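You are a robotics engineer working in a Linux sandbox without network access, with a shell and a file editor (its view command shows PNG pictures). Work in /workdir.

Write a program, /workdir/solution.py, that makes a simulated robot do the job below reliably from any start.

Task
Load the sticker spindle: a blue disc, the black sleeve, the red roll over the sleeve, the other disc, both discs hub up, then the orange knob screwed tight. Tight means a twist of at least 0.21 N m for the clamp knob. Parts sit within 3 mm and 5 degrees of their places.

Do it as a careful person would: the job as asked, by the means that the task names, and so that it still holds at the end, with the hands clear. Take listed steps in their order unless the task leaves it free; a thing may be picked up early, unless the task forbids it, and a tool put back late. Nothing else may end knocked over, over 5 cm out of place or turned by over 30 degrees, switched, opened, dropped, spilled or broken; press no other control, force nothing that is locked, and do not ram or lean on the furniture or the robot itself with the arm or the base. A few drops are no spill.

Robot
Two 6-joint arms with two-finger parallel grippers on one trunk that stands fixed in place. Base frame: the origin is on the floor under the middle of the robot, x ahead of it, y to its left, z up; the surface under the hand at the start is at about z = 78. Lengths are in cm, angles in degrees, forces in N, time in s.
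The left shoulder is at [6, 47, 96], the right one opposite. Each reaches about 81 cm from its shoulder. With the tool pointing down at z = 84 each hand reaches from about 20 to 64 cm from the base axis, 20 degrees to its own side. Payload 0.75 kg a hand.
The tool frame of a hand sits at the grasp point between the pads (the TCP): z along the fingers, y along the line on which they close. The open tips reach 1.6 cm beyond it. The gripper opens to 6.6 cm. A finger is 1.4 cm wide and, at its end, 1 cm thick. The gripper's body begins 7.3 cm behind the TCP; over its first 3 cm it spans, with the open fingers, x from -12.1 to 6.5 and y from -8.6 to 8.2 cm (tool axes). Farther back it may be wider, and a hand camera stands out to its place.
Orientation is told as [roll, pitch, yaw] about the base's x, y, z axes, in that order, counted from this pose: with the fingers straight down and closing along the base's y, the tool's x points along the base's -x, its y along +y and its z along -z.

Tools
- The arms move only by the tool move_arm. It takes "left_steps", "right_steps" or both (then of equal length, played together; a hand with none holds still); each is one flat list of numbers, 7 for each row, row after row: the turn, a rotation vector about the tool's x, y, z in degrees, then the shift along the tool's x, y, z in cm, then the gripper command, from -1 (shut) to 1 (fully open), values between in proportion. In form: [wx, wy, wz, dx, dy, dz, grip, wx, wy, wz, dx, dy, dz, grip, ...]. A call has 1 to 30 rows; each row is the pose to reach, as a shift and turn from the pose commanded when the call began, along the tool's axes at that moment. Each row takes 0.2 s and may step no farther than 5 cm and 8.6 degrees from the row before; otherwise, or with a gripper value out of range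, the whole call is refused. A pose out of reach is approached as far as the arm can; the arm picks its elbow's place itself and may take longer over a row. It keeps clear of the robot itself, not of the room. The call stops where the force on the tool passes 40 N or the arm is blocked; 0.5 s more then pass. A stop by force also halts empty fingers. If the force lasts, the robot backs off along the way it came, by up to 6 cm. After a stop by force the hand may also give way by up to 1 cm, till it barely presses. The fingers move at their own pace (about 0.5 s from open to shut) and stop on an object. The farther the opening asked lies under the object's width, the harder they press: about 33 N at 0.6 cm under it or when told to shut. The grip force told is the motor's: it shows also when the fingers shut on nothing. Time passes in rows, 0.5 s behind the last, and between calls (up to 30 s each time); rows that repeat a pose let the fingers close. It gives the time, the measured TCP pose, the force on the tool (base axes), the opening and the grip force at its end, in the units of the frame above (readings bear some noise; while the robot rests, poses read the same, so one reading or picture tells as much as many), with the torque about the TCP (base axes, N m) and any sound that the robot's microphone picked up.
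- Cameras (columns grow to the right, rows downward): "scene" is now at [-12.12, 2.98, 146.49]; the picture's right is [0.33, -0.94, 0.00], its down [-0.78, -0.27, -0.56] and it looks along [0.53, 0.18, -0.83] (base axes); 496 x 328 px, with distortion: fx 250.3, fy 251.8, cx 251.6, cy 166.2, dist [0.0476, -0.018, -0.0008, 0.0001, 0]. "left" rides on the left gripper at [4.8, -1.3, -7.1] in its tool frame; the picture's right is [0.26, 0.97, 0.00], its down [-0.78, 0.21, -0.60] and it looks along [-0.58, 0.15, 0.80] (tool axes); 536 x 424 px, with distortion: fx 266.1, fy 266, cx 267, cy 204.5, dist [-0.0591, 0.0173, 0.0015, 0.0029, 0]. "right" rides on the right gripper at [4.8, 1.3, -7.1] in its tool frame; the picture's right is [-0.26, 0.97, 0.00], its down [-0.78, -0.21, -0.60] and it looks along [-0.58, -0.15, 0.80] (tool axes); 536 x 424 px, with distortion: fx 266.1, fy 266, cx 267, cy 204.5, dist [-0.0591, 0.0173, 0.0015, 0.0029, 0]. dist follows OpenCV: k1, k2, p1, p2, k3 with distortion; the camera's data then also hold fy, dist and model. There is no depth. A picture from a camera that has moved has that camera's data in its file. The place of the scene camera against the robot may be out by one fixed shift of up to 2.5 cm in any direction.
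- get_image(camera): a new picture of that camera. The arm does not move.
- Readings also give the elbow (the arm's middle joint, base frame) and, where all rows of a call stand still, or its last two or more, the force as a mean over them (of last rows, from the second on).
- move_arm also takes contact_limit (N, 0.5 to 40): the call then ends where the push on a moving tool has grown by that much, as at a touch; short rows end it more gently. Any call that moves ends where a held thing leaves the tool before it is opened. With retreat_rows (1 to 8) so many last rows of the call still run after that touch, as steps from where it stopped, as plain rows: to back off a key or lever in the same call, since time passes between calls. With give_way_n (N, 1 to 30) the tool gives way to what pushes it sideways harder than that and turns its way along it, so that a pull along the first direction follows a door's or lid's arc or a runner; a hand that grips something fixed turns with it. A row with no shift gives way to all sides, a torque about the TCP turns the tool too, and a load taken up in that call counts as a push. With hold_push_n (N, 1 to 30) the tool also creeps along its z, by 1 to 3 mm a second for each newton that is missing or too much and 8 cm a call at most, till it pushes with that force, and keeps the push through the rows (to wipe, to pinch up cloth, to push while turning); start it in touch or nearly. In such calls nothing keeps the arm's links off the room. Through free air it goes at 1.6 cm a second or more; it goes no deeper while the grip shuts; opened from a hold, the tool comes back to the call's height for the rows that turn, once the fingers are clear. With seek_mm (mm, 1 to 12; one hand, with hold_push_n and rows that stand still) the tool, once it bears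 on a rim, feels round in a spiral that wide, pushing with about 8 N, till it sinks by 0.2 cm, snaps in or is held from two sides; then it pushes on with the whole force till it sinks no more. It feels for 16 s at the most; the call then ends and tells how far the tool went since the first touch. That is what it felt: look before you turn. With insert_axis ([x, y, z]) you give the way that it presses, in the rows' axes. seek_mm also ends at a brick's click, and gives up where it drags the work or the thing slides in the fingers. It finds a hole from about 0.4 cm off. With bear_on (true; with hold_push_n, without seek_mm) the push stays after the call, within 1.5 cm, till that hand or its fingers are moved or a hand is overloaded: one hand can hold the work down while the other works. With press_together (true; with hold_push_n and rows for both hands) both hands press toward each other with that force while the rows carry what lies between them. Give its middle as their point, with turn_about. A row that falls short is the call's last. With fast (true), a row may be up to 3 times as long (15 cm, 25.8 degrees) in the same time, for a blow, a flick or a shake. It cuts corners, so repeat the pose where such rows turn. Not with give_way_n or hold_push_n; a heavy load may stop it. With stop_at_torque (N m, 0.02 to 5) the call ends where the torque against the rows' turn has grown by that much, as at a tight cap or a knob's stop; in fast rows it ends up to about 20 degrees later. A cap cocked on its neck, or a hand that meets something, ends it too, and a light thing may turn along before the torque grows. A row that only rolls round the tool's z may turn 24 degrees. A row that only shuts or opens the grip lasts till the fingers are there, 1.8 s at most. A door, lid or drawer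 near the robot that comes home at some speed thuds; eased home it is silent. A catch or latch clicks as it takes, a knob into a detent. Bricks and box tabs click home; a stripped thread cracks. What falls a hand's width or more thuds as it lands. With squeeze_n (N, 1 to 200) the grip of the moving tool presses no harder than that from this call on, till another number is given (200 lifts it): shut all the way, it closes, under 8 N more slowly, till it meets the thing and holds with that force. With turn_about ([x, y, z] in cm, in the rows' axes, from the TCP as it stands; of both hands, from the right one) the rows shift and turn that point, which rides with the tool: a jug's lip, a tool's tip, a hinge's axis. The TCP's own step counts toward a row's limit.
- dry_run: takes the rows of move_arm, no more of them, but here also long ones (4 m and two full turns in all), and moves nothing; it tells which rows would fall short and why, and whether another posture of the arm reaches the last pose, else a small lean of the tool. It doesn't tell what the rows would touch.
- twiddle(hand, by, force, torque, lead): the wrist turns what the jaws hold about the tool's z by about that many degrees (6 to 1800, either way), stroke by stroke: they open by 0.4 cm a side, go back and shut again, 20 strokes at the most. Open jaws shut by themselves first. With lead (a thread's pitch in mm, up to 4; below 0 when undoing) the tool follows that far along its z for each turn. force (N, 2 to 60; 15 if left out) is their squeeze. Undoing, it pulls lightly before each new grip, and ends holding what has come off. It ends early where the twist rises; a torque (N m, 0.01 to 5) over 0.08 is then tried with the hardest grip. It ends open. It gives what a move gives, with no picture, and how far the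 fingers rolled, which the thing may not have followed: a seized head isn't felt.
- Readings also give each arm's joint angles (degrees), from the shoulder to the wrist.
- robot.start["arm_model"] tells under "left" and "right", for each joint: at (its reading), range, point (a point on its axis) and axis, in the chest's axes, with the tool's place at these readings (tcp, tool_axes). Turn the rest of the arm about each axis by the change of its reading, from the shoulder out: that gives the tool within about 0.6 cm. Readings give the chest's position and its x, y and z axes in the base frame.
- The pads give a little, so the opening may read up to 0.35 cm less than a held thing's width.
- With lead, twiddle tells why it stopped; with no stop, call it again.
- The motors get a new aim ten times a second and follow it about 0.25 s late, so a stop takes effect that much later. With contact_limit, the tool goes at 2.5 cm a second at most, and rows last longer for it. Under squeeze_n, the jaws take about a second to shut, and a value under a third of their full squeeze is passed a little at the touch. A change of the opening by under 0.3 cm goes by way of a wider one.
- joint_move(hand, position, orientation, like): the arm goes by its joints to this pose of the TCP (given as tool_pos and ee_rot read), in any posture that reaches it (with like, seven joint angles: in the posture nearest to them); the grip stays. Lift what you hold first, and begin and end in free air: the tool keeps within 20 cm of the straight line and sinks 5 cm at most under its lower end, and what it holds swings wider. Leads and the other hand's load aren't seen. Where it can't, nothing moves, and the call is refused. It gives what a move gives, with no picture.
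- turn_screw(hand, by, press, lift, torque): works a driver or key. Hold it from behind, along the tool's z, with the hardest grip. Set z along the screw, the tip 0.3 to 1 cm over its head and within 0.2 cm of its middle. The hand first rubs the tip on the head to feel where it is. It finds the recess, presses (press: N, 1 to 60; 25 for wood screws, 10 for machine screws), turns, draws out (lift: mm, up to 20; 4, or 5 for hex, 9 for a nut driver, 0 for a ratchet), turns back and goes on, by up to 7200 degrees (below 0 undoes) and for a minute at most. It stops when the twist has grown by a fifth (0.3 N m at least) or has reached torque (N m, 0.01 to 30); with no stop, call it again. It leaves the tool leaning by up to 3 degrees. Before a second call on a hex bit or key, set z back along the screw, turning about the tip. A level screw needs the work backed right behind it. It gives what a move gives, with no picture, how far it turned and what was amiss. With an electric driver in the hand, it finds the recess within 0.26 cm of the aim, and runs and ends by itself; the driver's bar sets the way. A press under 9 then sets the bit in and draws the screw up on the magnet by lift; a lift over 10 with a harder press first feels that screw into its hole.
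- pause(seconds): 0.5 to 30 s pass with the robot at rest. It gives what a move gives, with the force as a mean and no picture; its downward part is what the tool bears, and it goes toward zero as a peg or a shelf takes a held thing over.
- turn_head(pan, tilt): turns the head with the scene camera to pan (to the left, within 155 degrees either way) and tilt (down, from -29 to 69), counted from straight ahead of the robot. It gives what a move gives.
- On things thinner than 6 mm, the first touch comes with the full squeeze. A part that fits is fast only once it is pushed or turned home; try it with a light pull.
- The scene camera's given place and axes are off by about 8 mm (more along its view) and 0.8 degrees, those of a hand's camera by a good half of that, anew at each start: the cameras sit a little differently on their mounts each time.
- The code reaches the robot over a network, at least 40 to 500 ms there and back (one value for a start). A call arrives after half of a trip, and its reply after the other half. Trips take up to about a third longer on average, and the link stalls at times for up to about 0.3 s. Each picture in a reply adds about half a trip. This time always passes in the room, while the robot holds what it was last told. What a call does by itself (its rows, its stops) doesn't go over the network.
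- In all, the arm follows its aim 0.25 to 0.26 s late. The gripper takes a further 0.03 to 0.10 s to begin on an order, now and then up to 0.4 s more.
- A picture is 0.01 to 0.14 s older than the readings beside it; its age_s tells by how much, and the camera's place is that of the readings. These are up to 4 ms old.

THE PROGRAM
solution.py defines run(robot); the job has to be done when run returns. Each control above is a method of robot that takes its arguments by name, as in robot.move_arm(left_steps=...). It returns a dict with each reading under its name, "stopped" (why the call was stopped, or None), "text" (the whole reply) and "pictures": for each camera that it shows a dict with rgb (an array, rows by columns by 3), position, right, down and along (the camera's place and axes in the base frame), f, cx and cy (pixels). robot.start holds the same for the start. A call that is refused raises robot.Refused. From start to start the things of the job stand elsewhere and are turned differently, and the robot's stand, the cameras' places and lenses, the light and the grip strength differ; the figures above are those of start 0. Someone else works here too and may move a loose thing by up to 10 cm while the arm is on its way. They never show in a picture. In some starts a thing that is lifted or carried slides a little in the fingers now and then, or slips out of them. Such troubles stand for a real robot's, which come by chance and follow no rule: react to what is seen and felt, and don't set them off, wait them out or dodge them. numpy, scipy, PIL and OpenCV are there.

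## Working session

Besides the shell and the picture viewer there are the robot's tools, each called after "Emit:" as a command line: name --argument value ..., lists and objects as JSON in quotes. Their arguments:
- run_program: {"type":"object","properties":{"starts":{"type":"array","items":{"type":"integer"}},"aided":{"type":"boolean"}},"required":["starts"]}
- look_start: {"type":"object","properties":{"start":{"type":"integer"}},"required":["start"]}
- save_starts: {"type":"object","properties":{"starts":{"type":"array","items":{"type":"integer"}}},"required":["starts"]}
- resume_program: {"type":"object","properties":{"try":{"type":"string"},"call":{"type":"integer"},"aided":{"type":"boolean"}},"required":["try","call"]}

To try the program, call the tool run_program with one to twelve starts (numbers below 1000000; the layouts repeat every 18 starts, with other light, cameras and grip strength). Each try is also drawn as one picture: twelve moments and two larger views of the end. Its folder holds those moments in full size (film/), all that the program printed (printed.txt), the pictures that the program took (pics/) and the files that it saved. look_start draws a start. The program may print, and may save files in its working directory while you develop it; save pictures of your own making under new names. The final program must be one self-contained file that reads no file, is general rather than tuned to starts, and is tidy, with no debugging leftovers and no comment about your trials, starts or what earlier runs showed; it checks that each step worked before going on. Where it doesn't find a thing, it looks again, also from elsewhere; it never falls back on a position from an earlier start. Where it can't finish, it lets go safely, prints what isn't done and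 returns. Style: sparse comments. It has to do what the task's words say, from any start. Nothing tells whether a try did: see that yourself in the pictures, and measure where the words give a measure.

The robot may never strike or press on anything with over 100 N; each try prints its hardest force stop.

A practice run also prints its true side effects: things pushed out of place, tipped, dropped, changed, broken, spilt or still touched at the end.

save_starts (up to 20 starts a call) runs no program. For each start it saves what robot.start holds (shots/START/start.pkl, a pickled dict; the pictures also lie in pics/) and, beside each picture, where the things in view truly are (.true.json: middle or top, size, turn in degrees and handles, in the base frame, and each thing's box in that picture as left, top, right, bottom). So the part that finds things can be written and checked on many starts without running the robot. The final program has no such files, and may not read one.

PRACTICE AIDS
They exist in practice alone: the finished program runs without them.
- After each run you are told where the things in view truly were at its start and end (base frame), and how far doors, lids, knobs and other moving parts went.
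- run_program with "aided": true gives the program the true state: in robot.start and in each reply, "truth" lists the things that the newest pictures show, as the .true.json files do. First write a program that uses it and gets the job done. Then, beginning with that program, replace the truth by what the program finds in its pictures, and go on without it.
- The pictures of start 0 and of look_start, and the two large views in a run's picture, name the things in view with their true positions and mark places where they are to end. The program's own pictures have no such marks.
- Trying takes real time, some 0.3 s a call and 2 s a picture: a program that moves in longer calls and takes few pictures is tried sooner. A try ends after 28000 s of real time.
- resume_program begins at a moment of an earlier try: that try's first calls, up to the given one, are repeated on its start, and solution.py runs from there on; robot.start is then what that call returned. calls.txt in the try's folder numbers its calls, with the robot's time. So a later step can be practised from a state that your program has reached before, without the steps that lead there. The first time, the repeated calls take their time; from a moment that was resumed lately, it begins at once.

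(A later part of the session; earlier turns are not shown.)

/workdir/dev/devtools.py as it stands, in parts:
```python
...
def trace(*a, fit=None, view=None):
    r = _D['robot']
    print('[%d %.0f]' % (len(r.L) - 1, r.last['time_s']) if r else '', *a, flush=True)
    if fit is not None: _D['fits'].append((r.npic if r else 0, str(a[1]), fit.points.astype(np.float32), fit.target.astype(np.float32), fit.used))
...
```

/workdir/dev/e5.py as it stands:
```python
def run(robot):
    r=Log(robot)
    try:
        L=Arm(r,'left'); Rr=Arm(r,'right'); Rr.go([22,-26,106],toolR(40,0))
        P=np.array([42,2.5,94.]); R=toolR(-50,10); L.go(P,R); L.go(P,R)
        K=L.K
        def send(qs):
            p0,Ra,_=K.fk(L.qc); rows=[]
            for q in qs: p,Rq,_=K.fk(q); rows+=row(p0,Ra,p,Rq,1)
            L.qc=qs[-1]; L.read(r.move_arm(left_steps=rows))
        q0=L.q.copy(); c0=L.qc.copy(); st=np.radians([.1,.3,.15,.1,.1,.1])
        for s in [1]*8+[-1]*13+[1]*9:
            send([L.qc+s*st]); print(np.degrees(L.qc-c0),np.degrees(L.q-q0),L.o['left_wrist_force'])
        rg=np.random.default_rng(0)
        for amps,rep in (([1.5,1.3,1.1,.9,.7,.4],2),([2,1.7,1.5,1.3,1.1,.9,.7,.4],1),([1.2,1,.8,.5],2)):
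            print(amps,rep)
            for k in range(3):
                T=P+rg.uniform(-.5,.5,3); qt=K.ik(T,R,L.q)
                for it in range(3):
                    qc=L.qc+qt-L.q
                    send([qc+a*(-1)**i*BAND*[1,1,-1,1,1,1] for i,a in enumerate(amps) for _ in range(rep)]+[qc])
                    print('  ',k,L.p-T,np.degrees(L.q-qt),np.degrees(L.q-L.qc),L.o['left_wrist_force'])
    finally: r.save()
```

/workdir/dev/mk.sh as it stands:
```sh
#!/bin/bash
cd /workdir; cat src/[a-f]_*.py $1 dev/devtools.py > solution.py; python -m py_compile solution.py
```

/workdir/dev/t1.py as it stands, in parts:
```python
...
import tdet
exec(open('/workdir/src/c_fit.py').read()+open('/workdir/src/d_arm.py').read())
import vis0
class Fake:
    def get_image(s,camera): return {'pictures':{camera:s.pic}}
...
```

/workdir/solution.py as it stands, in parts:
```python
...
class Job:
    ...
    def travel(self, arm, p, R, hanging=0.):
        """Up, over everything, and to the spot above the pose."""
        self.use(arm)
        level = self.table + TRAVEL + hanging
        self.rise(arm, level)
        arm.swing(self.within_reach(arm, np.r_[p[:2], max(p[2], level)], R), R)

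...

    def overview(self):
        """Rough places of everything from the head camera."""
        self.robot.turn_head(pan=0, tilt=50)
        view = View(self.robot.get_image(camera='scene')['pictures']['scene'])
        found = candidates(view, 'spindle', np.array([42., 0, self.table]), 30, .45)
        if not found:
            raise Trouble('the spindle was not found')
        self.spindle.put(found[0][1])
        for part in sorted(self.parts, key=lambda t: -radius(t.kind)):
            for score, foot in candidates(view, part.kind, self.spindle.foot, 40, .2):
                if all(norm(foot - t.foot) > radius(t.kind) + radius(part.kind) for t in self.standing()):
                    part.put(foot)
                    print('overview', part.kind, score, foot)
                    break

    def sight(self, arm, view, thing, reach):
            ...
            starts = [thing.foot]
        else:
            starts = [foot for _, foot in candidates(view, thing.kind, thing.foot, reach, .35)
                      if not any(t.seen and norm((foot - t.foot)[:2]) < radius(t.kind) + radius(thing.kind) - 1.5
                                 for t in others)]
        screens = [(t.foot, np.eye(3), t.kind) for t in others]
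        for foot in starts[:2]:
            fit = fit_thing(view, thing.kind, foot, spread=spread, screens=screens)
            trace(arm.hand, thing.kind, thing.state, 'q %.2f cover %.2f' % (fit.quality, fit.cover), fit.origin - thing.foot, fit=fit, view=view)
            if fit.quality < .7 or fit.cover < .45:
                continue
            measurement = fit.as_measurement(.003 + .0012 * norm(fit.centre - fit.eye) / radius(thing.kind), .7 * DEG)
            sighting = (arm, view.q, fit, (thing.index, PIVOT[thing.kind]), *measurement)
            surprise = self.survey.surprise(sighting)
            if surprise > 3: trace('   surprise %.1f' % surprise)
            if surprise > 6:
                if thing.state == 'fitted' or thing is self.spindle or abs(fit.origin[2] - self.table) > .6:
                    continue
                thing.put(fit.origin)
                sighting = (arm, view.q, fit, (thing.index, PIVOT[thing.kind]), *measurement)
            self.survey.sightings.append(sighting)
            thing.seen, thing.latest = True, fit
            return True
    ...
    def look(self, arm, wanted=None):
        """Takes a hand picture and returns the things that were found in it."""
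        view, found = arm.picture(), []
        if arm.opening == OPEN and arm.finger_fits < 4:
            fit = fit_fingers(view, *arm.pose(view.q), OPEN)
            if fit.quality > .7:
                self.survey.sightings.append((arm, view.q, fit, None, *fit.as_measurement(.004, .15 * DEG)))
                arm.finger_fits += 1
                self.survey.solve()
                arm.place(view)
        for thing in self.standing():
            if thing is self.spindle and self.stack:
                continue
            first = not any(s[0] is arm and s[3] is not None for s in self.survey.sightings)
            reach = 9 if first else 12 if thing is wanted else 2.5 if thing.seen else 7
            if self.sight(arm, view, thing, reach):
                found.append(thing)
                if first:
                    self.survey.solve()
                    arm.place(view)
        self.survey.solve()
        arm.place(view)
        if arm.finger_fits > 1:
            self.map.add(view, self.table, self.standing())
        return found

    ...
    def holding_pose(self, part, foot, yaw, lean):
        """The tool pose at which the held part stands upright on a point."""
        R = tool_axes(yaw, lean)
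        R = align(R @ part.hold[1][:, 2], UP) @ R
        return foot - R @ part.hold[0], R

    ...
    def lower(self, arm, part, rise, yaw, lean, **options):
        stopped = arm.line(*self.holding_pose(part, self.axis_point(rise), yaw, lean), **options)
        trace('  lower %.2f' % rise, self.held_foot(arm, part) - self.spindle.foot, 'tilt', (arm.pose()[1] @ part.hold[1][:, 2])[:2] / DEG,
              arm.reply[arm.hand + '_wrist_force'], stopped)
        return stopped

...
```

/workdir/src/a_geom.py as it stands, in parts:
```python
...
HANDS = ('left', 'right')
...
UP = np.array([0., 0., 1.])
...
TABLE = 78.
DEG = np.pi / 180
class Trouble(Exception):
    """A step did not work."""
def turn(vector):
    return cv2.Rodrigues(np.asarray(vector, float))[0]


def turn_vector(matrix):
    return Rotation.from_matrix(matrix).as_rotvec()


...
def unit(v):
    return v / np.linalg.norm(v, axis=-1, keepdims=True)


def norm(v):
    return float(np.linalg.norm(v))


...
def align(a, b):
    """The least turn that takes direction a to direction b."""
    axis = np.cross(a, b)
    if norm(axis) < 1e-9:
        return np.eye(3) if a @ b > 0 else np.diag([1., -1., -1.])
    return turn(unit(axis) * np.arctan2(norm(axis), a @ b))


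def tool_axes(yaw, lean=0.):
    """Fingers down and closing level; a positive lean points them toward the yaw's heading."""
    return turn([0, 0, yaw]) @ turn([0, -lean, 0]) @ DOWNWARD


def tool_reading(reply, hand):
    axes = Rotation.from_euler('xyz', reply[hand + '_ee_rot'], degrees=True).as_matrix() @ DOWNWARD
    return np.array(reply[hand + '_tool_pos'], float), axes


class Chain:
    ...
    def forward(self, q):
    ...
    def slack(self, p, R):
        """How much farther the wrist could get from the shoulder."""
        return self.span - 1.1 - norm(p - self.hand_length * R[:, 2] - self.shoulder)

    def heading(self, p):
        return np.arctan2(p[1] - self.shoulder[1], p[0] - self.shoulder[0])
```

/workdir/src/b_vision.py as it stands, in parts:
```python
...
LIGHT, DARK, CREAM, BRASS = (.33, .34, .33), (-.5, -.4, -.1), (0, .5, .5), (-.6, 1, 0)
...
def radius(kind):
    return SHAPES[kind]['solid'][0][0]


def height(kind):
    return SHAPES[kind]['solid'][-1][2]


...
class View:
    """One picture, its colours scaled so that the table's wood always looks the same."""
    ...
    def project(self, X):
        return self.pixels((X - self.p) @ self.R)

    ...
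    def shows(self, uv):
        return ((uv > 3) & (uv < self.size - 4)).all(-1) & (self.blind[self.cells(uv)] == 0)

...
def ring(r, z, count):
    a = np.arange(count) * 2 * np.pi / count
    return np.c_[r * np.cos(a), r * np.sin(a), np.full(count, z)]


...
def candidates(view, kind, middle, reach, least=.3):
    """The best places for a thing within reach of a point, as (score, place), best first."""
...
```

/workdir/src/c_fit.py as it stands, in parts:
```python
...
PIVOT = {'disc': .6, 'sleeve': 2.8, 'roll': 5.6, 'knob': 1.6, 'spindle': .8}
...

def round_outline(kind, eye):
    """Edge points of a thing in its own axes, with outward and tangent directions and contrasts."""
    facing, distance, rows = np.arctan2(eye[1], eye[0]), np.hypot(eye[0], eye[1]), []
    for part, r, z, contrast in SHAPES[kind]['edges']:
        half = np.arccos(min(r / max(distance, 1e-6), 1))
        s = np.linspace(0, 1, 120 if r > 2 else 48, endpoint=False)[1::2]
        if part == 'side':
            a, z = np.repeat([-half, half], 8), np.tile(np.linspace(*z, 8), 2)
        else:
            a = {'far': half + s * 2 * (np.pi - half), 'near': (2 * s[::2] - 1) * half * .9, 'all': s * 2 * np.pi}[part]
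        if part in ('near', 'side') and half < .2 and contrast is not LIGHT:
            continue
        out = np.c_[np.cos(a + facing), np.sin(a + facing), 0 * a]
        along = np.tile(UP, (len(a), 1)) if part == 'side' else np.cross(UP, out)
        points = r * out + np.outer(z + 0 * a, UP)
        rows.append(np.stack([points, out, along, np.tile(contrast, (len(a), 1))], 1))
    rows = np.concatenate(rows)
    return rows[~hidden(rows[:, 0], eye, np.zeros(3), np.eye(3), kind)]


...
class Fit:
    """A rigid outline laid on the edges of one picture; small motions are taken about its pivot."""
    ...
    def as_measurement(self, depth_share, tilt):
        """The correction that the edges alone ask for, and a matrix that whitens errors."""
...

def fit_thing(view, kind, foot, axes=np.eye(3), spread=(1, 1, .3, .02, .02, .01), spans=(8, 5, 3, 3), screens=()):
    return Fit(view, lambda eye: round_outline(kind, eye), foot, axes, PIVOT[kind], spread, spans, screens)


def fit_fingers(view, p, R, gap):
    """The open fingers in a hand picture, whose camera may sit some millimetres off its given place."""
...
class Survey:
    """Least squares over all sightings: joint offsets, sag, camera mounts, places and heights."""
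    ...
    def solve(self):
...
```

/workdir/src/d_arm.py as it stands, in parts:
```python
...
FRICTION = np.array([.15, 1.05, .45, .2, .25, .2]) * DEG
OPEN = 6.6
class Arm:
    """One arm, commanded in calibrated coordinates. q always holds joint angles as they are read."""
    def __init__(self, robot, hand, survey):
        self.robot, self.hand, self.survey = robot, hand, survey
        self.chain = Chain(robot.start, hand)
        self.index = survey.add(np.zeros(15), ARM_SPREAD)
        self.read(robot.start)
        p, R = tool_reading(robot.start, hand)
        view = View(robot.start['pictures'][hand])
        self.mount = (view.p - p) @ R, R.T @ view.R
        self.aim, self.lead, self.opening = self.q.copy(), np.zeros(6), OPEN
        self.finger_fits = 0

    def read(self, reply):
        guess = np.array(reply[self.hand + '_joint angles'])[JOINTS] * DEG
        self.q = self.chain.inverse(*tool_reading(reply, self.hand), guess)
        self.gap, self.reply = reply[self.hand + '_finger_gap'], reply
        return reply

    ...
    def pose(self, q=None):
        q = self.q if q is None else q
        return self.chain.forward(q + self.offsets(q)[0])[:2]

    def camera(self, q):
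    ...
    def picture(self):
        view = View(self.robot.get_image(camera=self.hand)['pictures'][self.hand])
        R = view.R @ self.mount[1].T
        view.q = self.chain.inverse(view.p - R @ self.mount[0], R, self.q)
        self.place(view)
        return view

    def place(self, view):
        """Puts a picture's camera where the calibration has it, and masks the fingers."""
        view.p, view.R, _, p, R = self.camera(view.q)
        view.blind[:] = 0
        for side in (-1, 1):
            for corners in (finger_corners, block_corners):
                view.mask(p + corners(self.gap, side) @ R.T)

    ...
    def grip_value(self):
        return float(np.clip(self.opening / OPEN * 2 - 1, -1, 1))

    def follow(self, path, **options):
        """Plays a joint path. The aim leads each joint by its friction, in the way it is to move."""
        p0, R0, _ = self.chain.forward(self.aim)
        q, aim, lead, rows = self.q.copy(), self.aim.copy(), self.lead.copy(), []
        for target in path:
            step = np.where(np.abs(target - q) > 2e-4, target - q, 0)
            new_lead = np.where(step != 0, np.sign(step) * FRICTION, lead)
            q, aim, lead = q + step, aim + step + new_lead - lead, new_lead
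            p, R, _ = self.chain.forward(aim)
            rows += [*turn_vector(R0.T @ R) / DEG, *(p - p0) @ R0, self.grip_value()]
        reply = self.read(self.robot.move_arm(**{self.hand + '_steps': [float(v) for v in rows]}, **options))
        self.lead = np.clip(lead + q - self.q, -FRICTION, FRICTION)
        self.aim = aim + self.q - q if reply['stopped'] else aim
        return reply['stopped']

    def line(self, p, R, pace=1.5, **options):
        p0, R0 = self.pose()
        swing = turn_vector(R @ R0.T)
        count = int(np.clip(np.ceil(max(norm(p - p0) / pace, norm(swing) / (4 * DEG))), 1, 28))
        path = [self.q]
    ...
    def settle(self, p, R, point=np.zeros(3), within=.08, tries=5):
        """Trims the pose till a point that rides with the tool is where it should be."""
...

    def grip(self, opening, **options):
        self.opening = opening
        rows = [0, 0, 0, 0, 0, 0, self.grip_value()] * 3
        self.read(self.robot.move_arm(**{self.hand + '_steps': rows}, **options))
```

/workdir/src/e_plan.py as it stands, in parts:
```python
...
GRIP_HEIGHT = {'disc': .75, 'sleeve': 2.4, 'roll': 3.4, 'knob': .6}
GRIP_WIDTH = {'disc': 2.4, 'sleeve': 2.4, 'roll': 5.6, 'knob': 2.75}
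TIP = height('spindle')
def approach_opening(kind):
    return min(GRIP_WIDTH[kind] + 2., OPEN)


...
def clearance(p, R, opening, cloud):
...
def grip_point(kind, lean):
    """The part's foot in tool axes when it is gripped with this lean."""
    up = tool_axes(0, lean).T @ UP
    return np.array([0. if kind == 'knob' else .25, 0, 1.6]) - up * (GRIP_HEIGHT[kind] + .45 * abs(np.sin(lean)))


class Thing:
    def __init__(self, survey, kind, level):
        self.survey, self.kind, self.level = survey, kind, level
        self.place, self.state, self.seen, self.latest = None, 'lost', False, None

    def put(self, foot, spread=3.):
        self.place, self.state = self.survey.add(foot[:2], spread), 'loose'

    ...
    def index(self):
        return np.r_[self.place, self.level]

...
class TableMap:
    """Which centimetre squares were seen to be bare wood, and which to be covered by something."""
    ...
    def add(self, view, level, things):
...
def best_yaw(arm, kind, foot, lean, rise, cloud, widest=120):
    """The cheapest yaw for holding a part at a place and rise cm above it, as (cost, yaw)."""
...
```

```bash
cd /workdir; python - <<'E'
s=open('src/c_fit.py').read()
s=s.replace('''def round_outline(kind, eye):''','''def round_outline(kind, eye, threaded):''')
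s=s.replace('''        if part in ('near', 'side') and half < .2 and contrast is not LIGHT:
            continue''','''        if threaded and .5 < r < .6 or part in ('near', 'side') and half < .2 and contrast is not LIGHT:
            continue''')
s=s.replace('''def fit_thing(view, kind, foot, axes=np.eye(3), spread=(1, 1, .3, .02, .02, .01), spans=(8, 5, 3, 3), screens=()):
    return Fit(view, lambda eye: round_outline(kind, eye), foot, axes, PIVOT[kind], spread, spans, screens)''',
'''def fit_thing(view, kind, foot, axes, spread, spans=(8, 5, 3, 3), screens=(), threaded=False):
    return Fit(view, lambda eye: round_outline(kind, eye, threaded), foot, axes, PIVOT[kind], spread, spans, screens)''')
open('src/c_fit.py','w').write(s)
s=open('src/d_arm.py').read()
s=s.replace('''        reply = self.read(self.robot.move_arm(**{self.hand + '_steps': [float(v) for v in rows]}, **options))
        self.lead = np.clip(lead + q - self.q, -FRICTION, FRICTION)
        self.aim = aim + self.q - q if reply['stopped'] else aim
        return reply['stopped']
''','''        self.aim = aim
        stopped = self.send(rows, **options)
        if not stopped:
            short = q - self.q
            self.lead = np.clip(lead + np.where(short * lead < 0, .4, 1) * short, -FRICTION, FRICTION)
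        return stopped
''')
s=s.replace('''    def follow(self''','''    def send(self, rows, **options):
        reply = self.read(self.robot.move_arm(**{self.hand + '_steps': [float(v) for v in rows]}, **options))
        if reply['stopped'] or 'seek_mm' in options:
            self.aim, self.lead = self.q.copy(), np.zeros(6)
            trace('STOP', reply['stopped'], [l for l in reply['text'].split('\\n') if not l.startswith(('left', 'right', 'chest', 'head', 'time'))])
        return reply['stopped']

    def follow(self''')
s=s[:s.index('    def grip(self')]+'''    def grip(self, opening, **options):
        self.opening = opening
        self.send([0, 0, 0, 0, 0, 0, self.grip_value()] * 2, **options)

    def roll(self, angle, pace, **options):
        """Turns the wrist alone, clockwise seen from above."""
        count = max(int(np.ceil(abs(angle) / pace)), 1)
        self.aim[5] -= angle * np.sign(-self.chain.axes[5] @ self.chain.tool[:, 2])
        return self.send([v for i in range(count) for v in (0, 0, angle / DEG * (i + 1) / count, 0, 0, 0,
                                                            self.grip_value())], **options)

    def room_to_roll(self, direction):
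        sign = direction * np.sign(self.chain.axes[5] @ self.chain.tool[:, 2])
        return (self.chain.limits[5, 1] - self.q[5] if sign > 0 else self.q[5] - self.chain.limits[5, 0]) - 15 * DEG

    def twist(self):
        """The torque against a clockwise turn of the wrist."""
        return -float(self.reply[self.hand + '_ft_torque'] @ tool_reading(self.reply, self.hand)[1][:, 2])

    def feel_down(self):
        """Feels round on a rim till the held part sinks."""
        down = tool_reading(self.reply, self.hand)[1].T @ self.chain.forward(self.q)[1] @ self.pose()[1].T @ -UP
        return self.send([0, 0, 0, 0, 0, 0, self.grip_value()] * 3, hold_push_n=7, seek_mm=4,
                         insert_axis=[float(v) for v in down])
'''
s=s.replace("down = tool_reading(self.reply, self.hand)[1].T @ self.chain.forward(self.q)[1] @ self.pose()[1].T @ -UP","down = self.pose()[1].T @ -UP")
open('src/d_arm.py','w').write(s)
s=open('src/e_plan.py').read()
s=s.replace("self.place, self.state, self.seen, self.latest = None, 'lost', False, None","self.place, self.state, self.seen = None, 'lost', False\n        self.latest = self.hold = None")
open('src/e_plan.py','w').write(s)
E
cat > src/f_job.py <<'E'


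# ---------------------------------------------------------------- the job

# each part in its order, with the height of its seat above the table
STACK = [('disc', 1.35), ('sleeve', 3.15), ('roll', 1.78), ('disc', 7.55), ('knob', 9.35)]
SLEEVE_TOP = 7.55
THREAD_START = 10.05
LEANS = np.array([0, 6, 12, 18, 24, 30, 36]) * DEG
TRAVEL = 15.
TIGHT = .33


class Job:
    def __init__(self, robot):
        self.robot, self.survey, self.map = robot, Survey(), TableMap()
        self.arms = [Arm(robot, hand, self.survey) for hand in HANDS]
        self.level = self.survey.add([TABLE], .6)
        self.spindle = Thing(self.survey, 'spindle', self.level)
        self.parts = [Thing(self.survey, kind, self.level) for kind, _ in STACK]
        self.stack, self.active, self.tight = [], None, False
        self.head_shift = np.zeros(3)
        self.survey.solve()

    @property
    def table(self):
        return self.survey.x[self.level[0]]

    def standing(self, but=None):
        return [t for t in [self.spindle] + self.parts if t.state in ('loose', 'fitted') and t is not but]

    def obstacles(self, *but):
        return np.vstack([t.cloud() for t in self.standing() if t not in but] + [self.map.cloud(self.table)])

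    def axis_point(self, rise):
        return self.spindle.foot + rise * UP

    # ---- moving about

    def within_reach(self, arm, p, R):
        inward = unit((arm.chain.shoulder - p) * [1, 1, 0])
        for _ in range(200):
            if arm.chain.slack(p, R) >= 0:
                break
            p = p + .2 * inward
        return p

    def rise(self, arm, level):
        """Straight up as far as the arm reaches, then drawing in."""
        p, R = arm.pose()
        straight = [z for z in np.arange(level, p[2] + 1, -1.) if arm.chain.slack(np.r_[p[:2], z], R) > -.5]
        for z in straight[:1] + [level]:
            if arm.pose()[0][2] < z - 1.:
                goal = np.r_[p[:2], z]
                if arm.line(goal if z in straight else self.within_reach(arm, goal, R), R, pace=2.):
                    raise Trouble(f'the {arm.hand} arm was stopped on its way up')

    def park(self, arm):
        side = np.sign(arm.chain.shoulder[1])
        self.rise(arm, self.table + TRAVEL)
        arm.swing(np.array([20., 30 * side, self.table + 27]), tool_axes(-50 * DEG * side))
        if self.active is arm:
            self.active = None

    def travel(self, arm, p, R, hanging=0.):
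        """Up, over everything, and to the spot above the pose."""
        if self.active not in (None, arm):
            self.park(self.active)
        self.active = arm
        level = self.table + TRAVEL + hanging
        self.rise(arm, level)
        arm.swing(self.within_reach(arm, np.r_[p[:2], max(p[2], level)], R), R)

    def nearest_arm(self, point):
        return min(self.arms, key=lambda arm: norm(point - arm.chain.shoulder))

    def view_from(self, arm, target, distance, twist=0.):
        for lean in np.arange(0, 61, 5) * DEG:
            R = tool_axes(arm.chain.heading(target) + twist * (1 - lean), lean)
            p = target - R @ [-2., 0, distance]
            p[2] = max(p[2], self.table + TRAVEL + 2)
            if arm.chain.slack(p, R) > 1:
                break
        self.travel(arm, p, R)
        if arm.opening != OPEN:
            arm.grip(OPEN)

    # ---- seeing

    def head_view(self, pan=0, tilt=50):
        if self.active:
            self.park(self.active)
        self.robot.turn_head(pan=pan, tilt=tilt)
        view = View(self.robot.get_image(camera='scene')['pictures']['scene'])
        view.p += self.head_shift
        return view

    def vacant(self, thing, foot):
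        return all(norm((foot - t.foot)[:2]) > radius(t.kind) + radius(thing.kind) - 1.2
                   for t in self.standing(thing) if t.seen or not thing.seen and thing.state == 'lost')

    def overview(self):
        """Rough places of everything from the head camera."""
        for pan, tilt in ((0, 50), (20, 45), (-20, 45), (0, 62), (0, 35)):
            view = self.head_view(pan, tilt)
            found = candidates(view, 'spindle', np.array([42., 0, self.table]), 30, .45)
            if found:
                break
        else:
            raise Trouble('the spindle was not found')
        self.spindle.put(found[0][1])
        for part in sorted(self.parts, key=lambda t: -radius(t.kind)):
            for score, foot in candidates(view, part.kind, self.spindle.foot, 40, .2):
                if all(norm(foot - t.foot) > radius(t.kind) + radius(part.kind) for t in self.standing()):
                    part.put(foot)
                    trace('overview', part.kind, '%.2f' % score, foot)
                    break

    def sight(self, arm, view, thing, middle, reach):
        """Finds one thing within reach of a point and adds it to the survey."""
        fixed = thing.state == 'fitted' or thing is self.spindle
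        spread = (1, 1, 1.2, .07, .07, .01) if arm.looks < 2 else (1, 1, .3, .02, .02, .01)
        starts = [middle] if fixed and thing.seen and arm.looks > 1 else [
            foot for _, foot in candidates(view, thing.kind, middle, reach, .35) if self.vacant(thing, foot)]
        screens = [(t.foot, np.eye(3), t.kind) for t in self.standing(thing) if t.seen]
        for foot in starts[:3]:
            fit = fit_thing(view, thing.kind, foot, np.eye(3), spread, screens=screens, threaded=thing.state == 'fitted')
            if fit.cover > .2: trace(' ', arm.hand, thing.kind, thing.state, 'q %.2f cover %.2f' % (fit.quality, fit.cover), fit.origin - middle, fit=fit, view=view)
            if fit.quality < .7 or fit.cover < .45:
                continue
            if arm.looks > 1 and not fixed and (abs(fit.origin[2] - self.table) > .7 or fit.axis[2] < .99):
                continue
            if thing.state == 'lost':
                thing.put(fit.origin)
            measurement = fit.as_measurement(.003 + .0012 * norm(fit.centre - fit.eye) / radius(thing.kind), .7 * DEG)
            sighting = (arm, view.q, fit, (thing.index, PIVOT[thing.kind]), *measurement)
            surprise = self.survey.surprise(sighting)
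            if surprise > 3.5: trace('   surprise %.1f' % surprise, thing.kind)
            if surprise > 6:
                if fixed:
                    continue
                thing.put(fit.origin)
                sighting = (arm, view.q, fit, (thing.index, PIVOT[thing.kind]), *measurement)
            self.survey.sightings.append(sighting)
            thing.seen, thing.latest = True, fit
            return True
        return False

    def look(self, arm, wanted=None):
        """Takes a hand picture and returns the things that were found in it."""
        view, found = arm.picture(), []
        if arm.opening == OPEN and arm.finger_fits < 4:
            fit = fit_fingers(view, *arm.pose(view.q), OPEN)
            if fit.quality > .7:
                self.survey.sightings.append((arm, view.q, fit, None, *fit.as_measurement(.004, .15 * DEG)))
                arm.finger_fits += 1
                self.survey.solve()
                arm.place(view)
        below = np.r_[view.p[:2], self.table] + view.R[:, 2] * [6, 6, 0]
        for thing in ([] if self.stack else [self.spindle]) + self.parts:
            if thing.state == 'held' or thing.state == 'lost' and not arm.looks:
                continue
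            if thing.state == 'lost':
                middle, reach = below, 25
            else:
                in_view = view.shows(view.project(thing.foot + ring(1.5, PIVOT[thing.kind], 6))).all()
                middle, reach = thing.foot, 12 if in_view or thing is wanted or not thing.seen else 3
            if self.sight(arm, view, thing, middle, reach):
                found.append(thing)
                if not arm.looks and len(found) == 1:
                    self.survey.solve()
                    arm.place(view)
        self.survey.solve()
        arm.place(view)
        arm.looks += bool(found)
        if arm.looks > 1:
            self.map.add(view, self.table, self.standing())
        return found

    def calibrate(self, arm):
        seen = 0
        for distance, twist in ((26, 0), (18, 1.1), (18, -1.1), (15, 0), (22, .6), (22, -.6), (30, 0), (17, 0)):
            self.view_from(arm, self.spindle.foot, distance, twist)
            seen += self.spindle in self.look(arm)
            if seen >= 4 and arm.finger_fits >= 2:
                return
        raise Trouble(f'the {arm.hand} hand camera did not find the spindle')

    def find(self, part):
        """Looks where the part was, where the head camera sees something like it, then all over."""
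        def spots():
            if part.place is not None:
                yield part.foot
            for pan, tilt in ((0, 50), (15, 42)):
                view = self.head_view(pan, tilt)
                yield from [foot for _, foot in candidates(view, part.kind, self.spindle.foot, 45, .15)
                            if self.vacant(part, foot)][:3]
            for dy in (0, 15, -15, 30, -25):
                for dx in (-8, 8):
                    yield self.spindle.foot + [dx, dy, 0]

        part.state, part.seen = 'lost', False
        for spot in spots():
            arm = self.nearest_arm(spot)
            self.view_from(arm, spot, 21)
            if part in self.look(arm):
                return
        raise Trouble(f'the {part.kind} was not found')

    def in_tool(self, arm, part, hold, threaded=False):
        """Measures the pose of a part between the fingers in the tool's axes; None if it is not there."""
        view = arm.picture()
        p, R = arm.pose(view.q)
        view.p, view.R = (view.p - p) @ R, R.T @ view.R
        screens = [((self.spindle.foot - p) @ R, R.T, 'spindle')]
        grip = np.array([0, 0, 1.])
        best = None
        for tilt, slide in [(0, 0)] + [(t, s) for t in (0, -.15, .15, -.3, .3) for s in (0, .4, .8, -.4)]:
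            swing = turn([0, tilt, 0])
            fit = fit_thing(view, part.kind, grip + swing @ (hold[0] - grip) + slide * R.T @ -UP, swing @ hold[1],
                            (.3, .1, .3, .03, .06, .01), (12, 7, 4, 3) if best else (7, 4, 3, 3), screens, threaded)
            if best is None or fit.matched > best.matched:
                best = fit
            if best.quality > .8:
                break
        change = turn_vector(best.axes @ hold[1].T)
        trace('in hand', part.kind, 'q %.2f cover %.2f' % (best.quality, best.cover), best.origin, best.origin - hold[0],
              change / DEG, 'gap', arm.gap, fit=best, view=view)
        if best.quality < .55 or best.cover < .3:
            return None
        axes = hold[1] if norm(change) < (3.5 if part.kind == 'knob' else .8) * DEG else best.axes
        return best.centre - PIVOT[part.kind] * axes[:, 2], axes

    def holds(self, arm, part):
        return arm.opening == 0 and abs(arm.gap + .12 - GRIP_WIDTH[part.kind]) < .3

    def check_hold(self, arm, part, threaded=False):
        """Makes sure that the part is still in the hand, and tells how far it has slid there."""
        hold = self.in_tool(arm, part, part.hold, threaded) if self.holds(arm, part) else None
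        if hold is None:
            raise Trouble(f'the {part.kind} is not in the hand as it should be')
        slid, part.hold = norm(hold[0] - part.hold[0]), hold
        return slid

    # ---- planning

    def leg(self, part, start, goal, rise, around):
        """The cheapest way to take a part from one place to another: (cost, arm, lean, yaw, end yaw)."""
        best, cloud = (np.inf,), self.obstacles(part)
        for arm in self.arms:
            for lean in LEANS:
                if 8 * lean ** 2 < best[0]:
                    cost, yaw = best_yaw(arm, part.kind, start, lean, 4., cloud)
                    more, end_yaw = best_yaw(arm, part.kind, goal, lean, rise, around) if cost < best[0] else (0, 0)
                    best = min(best, (cost + more + 8 * lean ** 2, arm, lean, yaw, end_yaw), key=lambda b: b[0])
        return best

    def direct_leg(self, part, start, seat):
        around = self.obstacles(part, self.spindle, *self.stack)
        return self.leg(part, start, self.axis_point(seat), TIP + 1 - seat, around)

    def free_spots(self, part, near):
        spots = self.map.spots(radius(part.kind) + 1.5) + self.table * UP
        for thing in self.standing(part):
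            spots = spots[np.linalg.norm((spots - thing.foot)[:, :2], axis=1) > radius(thing.kind) + radius(part.kind) + 3]
        return spots[np.argsort(np.linalg.norm(spots - near, axis=1))]

    def route(self, part, seat):
        """The first leg toward the spindle, and the spot where it ends if the other arm has to go on."""
        best, via = self.direct_leg(part, part.foot, seat), None
        if best[0] > 4:
            cloud, least = self.obstacles(part), best[0] - 2
            for spot in self.free_spots(part, np.array([28., 0, self.table]))[:40:3]:
                first = self.leg(part, part.foot, spot, 4., cloud)
                if first[0] < least and first[0] + self.direct_leg(part, spot, seat)[0] < least:
                    best, via, least = first, spot, first[0] + self.direct_leg(part, spot, seat)[0]
        if best[0] == np.inf:
            raise Trouble(f'there is no room to take the {part.kind}')
        trace('route', part.kind, '%.2f' % best[0], best[1].hand, np.array(best[2:]) / DEG, via)
        return best[1:], via

    # ---- handling

    def pick(self, arm, part, lean, yaw):
        """Takes a standing part; False if it turns out to stand elsewhere."""
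        R, point, planned = tool_axes(yaw, lean), grip_point(part.kind, lean), part.foot
        above = (height(part.kind) - GRIP_HEIGHT[part.kind] + 1.5) * UP
        self.travel(arm, planned - R @ point, R)
        arm.opening = approach_opening(part.kind)
        self.look(arm, part)
        if norm(part.foot - planned) > 1 or clearance(planned - R @ point, R, arm.opening, self.obstacles(part)) < .1:
            return False
        if arm.line(part.foot - R @ point + above + .5 * UP, R, pace=1.) or part not in self.look(arm, part):
            part.seen = False
            return False
        if norm(part.foot - planned) > 1:
            return False
        ray = part.latest.centre - part.latest.eye
        foot = part.latest.centre + ray * (self.table - part.latest.origin[2]) / ray[2] - PIVOT[part.kind] * UP
        p = foot - R @ point
        arm.settle(p + above - .6 * UP, R, point, .25, 2)
        if arm.line(p + .3 * UP, R, pace=.5, contact_limit=15):
            raise Trouble(f'the fingers met something above the {part.kind}')
        arm.settle(p, R, point, .13, 3)
        p, R = arm.pose()
        hold = self.in_tool(arm, part, ((foot - p) @ R, R.T))
        if hold is None or norm(hold[0] - point) > .6:
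            return False
        arm.grip(0, squeeze_n=200)
        part.state, part.hold = 'held', (hold[0] * [1, 0, 1], R.T)
        if arm.line(p + 4 * UP, R, pace=1.):
            raise Trouble(f'lifting the {part.kind} was stopped')
        self.check_hold(arm, part)
        return True

    def holding_pose(self, part, foot, yaw):
        """The tool pose at which the held part stands upright on a point."""
        axis = part.hold[1][:, 2]
        R = tool_axes(yaw, np.arctan2(-axis[0], -axis[2]))
        R = align(R @ axis, UP) @ R
        return foot - R @ part.hold[0], R

    def held_foot(self, arm, part):
        p, R = arm.pose()
        return p + R @ part.hold[0]

    def carry(self, arm, part, foot, yaw):
        p, R = self.holding_pose(part, np.r_[foot[:2], self.table + TIP + 2], yaw)
        self.travel(arm, p, R, p[2] - self.table - TRAVEL)
        self.check_hold(arm, part)

    def lower(self, arm, part, foot, yaw, pace=.5):
        """Moves the held part's foot toward a point and tells how far above it the foot stays."""
        stopped = arm.line(*self.holding_pose(part, foot, yaw), pace=pace, contact_limit=16)
        trace('  lower %.2f' % (foot[2] - self.table), self.held_foot(arm, part) - np.r_[foot[:2], self.table], arm.reply[arm.hand + '_wrist_force'], stopped)
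        if not self.holds(arm, part):
            raise Trouble(f'the {part.kind} left the hand')
        return self.held_foot(arm, part)[2] - foot[2]

    def set_down(self, arm, part, spot, yaw):
        self.carry(arm, part, spot, yaw)
        self.lower(arm, part, spot + 2 * UP, yaw, 1.)
        self.check_hold(arm, part)
        for _ in range(3):
            if self.lower(arm, part, spot, yaw) < .12:
                break
        foot = self.held_foot(arm, part)
        arm.grip(approach_opening(part.kind))
        part.put(foot)
        self.rise(arm, self.table + TRAVEL)

    def enter(self, arm, part, rim, yaw):
        """Gets the held part's hole over a rim at this height of the spindle."""
        threaded, depth = rim < TIP, .55 if part.kind == 'knob' else .8
        for attempt in range(5):
            for _ in range(3):
                p, R = self.holding_pose(part, self.axis_point(rim + .55), yaw)
                if arm.chain.slack(p, R) < -.8:
                    raise Trouble(f'the {part.kind} is held too aslant to reach the spindle')
                arm.settle(p, R, part.hold[0], .1)
                if self.check_hold(arm, part, threaded) < .08:
                    break
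            trace('  hover', self.held_foot(arm, part) - self.spindle.foot)
            goal = self.axis_point(rim - depth)
            entered = any(self.lower(arm, part, goal, yaw, .3) < depth - .35 for _ in range(2))
            if not entered:
                arm.feel_down()
                trace('  felt', self.held_foot(arm, part) - self.spindle.foot)
            self.check_hold(arm, part, True)
            offset = self.held_foot(arm, part) - self.axis_point(rim)
            if offset[2] < -.3 and norm(offset[:2]) < .45:
                return
        raise Trouble(f'the {part.kind} did not go on')

    def thread(self, arm, part, seat, yaw):
        """Slides the held part down the spindle to its seat and lets go."""
        self.carry(arm, part, self.spindle.foot, yaw)
        self.enter(arm, part, TIP, yaw)
        if part.kind == 'roll':
            self.lower(arm, part, self.axis_point(SLEEVE_TOP + 1.), yaw)
            self.enter(arm, part, SLEEVE_TOP, yaw)
        rest = THREAD_START if part.kind == 'knob' else seat
        for attempt in range(8):
            left = self.held_foot(arm, part)[2] - self.table - rest
            if left < .25:
                self.check_hold(arm, part, True)
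                if self.held_foot(arm, part)[2] - self.table - rest < .3:
                    break
            self.lower(arm, part, self.axis_point(rest + (.6 if left > 1.5 else 0)), yaw)
        else:
            raise Trouble(f'the {part.kind} sticks on the spindle')
        arm.grip(approach_opening(part.kind))
        part.state, part.place = 'fitted', self.spindle.place
        self.stack.append(part)
        if not self.seated(arm, part, rest):
            raise Trouble(f'the {part.kind} is not on its seat')

    def seated(self, arm, part, seat):
        """Measures how high a part sits on the spindle."""
        part.level = self.survey.add([self.table + seat], .7)
        for distance, twist in ((13, 0), (12, .9), (12, -.9)):
            self.view_from(arm, self.axis_point(seat), distance, twist)
            if part in self.look(arm):
                trace('seat', part.kind, part.foot - self.spindle.foot)
                if abs(part.foot[2] - self.table - seat) < .25:
                    return True
        return False

    def recover(self):
        """Frees the working hand: what it still holds goes back on the table."""
        arm = self.active
        for part in [t for t in self.parts if t.state == 'held']:
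            arm.send([0, 0, 0, 0, 0, 0, arm.grip_value()] * 2)
            if self.holds(arm, part):
                cloud, lean = self.obstacles(part), np.arctan2(-part.hold[1][0, 2], -part.hold[1][2, 2])
                for spot in self.free_spots(part, part.foot)[:60]:
                    cost, yaw = best_yaw(arm, part.kind, spot, lean, 4., cloud)
                    if cost < 2:
                        return self.set_down(arm, part, spot, yaw)
            part.put(np.r_[arm.pose()[0][:2], 0])
            part.state, part.seen = 'lost', False
            arm.grip(approach_opening(part.kind))
        if arm:
            self.rise(arm, self.table + TRAVEL)

    def load(self, kind, seat):
        failures, done = 0, len(self.stack)
        for _ in range(16):
            try:
                waiting = [t for t in self.parts if t.kind == kind and t.state != 'fitted']
                part = min(waiting, key=lambda t: norm(t.foot - self.spindle.foot) if t.seen else np.inf)
                if not part.seen:
                    self.find(part)
                (arm, lean, yaw, end_yaw), via = self.route(part, seat)
                if not self.pick(arm, part, lean, yaw):
                    trace('AGAIN', kind)
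                elif via is None:
                    return self.thread(arm, part, seat, end_yaw)
                else:
                    self.set_down(arm, part, via, end_yaw)
            except Trouble as trouble:
                failures += 1
                if failures > 5 or len(self.stack) > done:
                    raise
                print('Trying again:', trouble)
                self.recover()
        raise Trouble(f'the {kind} could not be taken')

    def tighten(self, knob, seat):
        """Screws the knob down stroke by stroke, then turns on with the full grip till the twist is there."""
        arm = self.nearest_arm(self.spindle.foot)
        point = np.array([0, 0, 1.95])
        level, R = knob.foot[2] - self.table, tool_axes(arm.chain.heading(self.spindle.foot))
        self.travel(arm, self.axis_point(level) - R @ point, R)
        arm.opening = 4.6
        if arm.line(self.axis_point(level + .3) - R @ point, R, pace=.5, contact_limit=15):
            raise Trouble('the fingers met something above the knob')
        idle = []
        for _ in range(16):
            arm.roll(-arm.room_to_roll(-1), 22 * DEG)
            R = arm.pose()[1]
            R = align(R[:, 2], -UP) @ R
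            arm.settle(self.axis_point(level) - R @ point, R, point, .12, 3)
            arm.grip(0, squeeze_n=16)
            if not self.holds(arm, knob):
                raise Trouble('the fingers missed the knob')
            before = arm.q[5]
            stopped = arm.roll(arm.room_to_roll(1), 16 * DEG, stop_at_torque=.12)
            level = max(level - .1 * abs(arm.q[5] - before) / (2 * np.pi), seat)
            trace('stroke %.0f' % (abs(arm.q[5] - before) / DEG), 'level %.2f' % level, 'twist %.3f' % arm.twist(), arm.gap, arm.pose()[0] - self.spindle.foot)
            if not stopped:
                idle.append(arm.twist())
            if stopped or level <= seat:
                self.tight = self.cinch(arm, np.clip(np.median(idle + [.04]), .03, .1))
            arm.grip(4.)
            if self.tight:
                break
        if not self.tight:
            raise Trouble('the knob does not get tight')
        if not self.seated(arm, knob, seat):
            self.tight = False
            raise Trouble('the knob is stiff but not down on the disc')

    def cinch(self, arm, friction):
        arm.grip(0, squeeze_n=200)
        twists = []
        while len(twists) < 24 and arm.room_to_roll(1) > -5 * DEG:
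            arm.roll(5 * DEG, 2.5 * DEG)
            twists.append(arm.twist() - friction)
            if twists[-1] > TIGHT and sum(t > .75 * TIGHT for t in twists) > 1:
                break
        trace('cinch', np.array(twists), friction)
        return sum(t > .75 * TIGHT for t in twists) > 1 and max(twists) > .85 * TIGHT

    def work(self):
        for arm in self.arms:
            self.park(arm)
        self.overview()
        rough = self.spindle.foot
        for arm in sorted(self.arms, key=lambda a: norm(rough - a.chain.shoulder)):
            self.calibrate(arm)
        self.head_shift = (self.spindle.foot - rough) * [1, 1, 0]
        for t in self.standing(): trace(t.kind, t.foot, t.seen)
        for kind, seat in STACK:
            self.load(kind, seat)
        self.tighten(self.stack[-1], STACK[-1][1])

    def finish(self):
        self.recover()
        if self.active:
            self.park(self.active)


def run(robot):
    job = Job(robot)
    for stage in (job.work, job.finish):
        try:
            stage()
        except (Trouble, robot.Refused) as trouble:
            print('Stopped:', trouble)
    undone = [f'the {kind} is not fitted' for kind, _ in STACK[len(job.stack):]]
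    print('Not done: ' + ', '.join(undone + ['the knob is not tight']) if not job.tight else 'The spindle is loaded.')
E
sed -i 's/        self.finger_fits = 0/        self.finger_fits = self.looks = 0/' src/d_arm.py; dev/mk.sh
```

```text
(no output)
```

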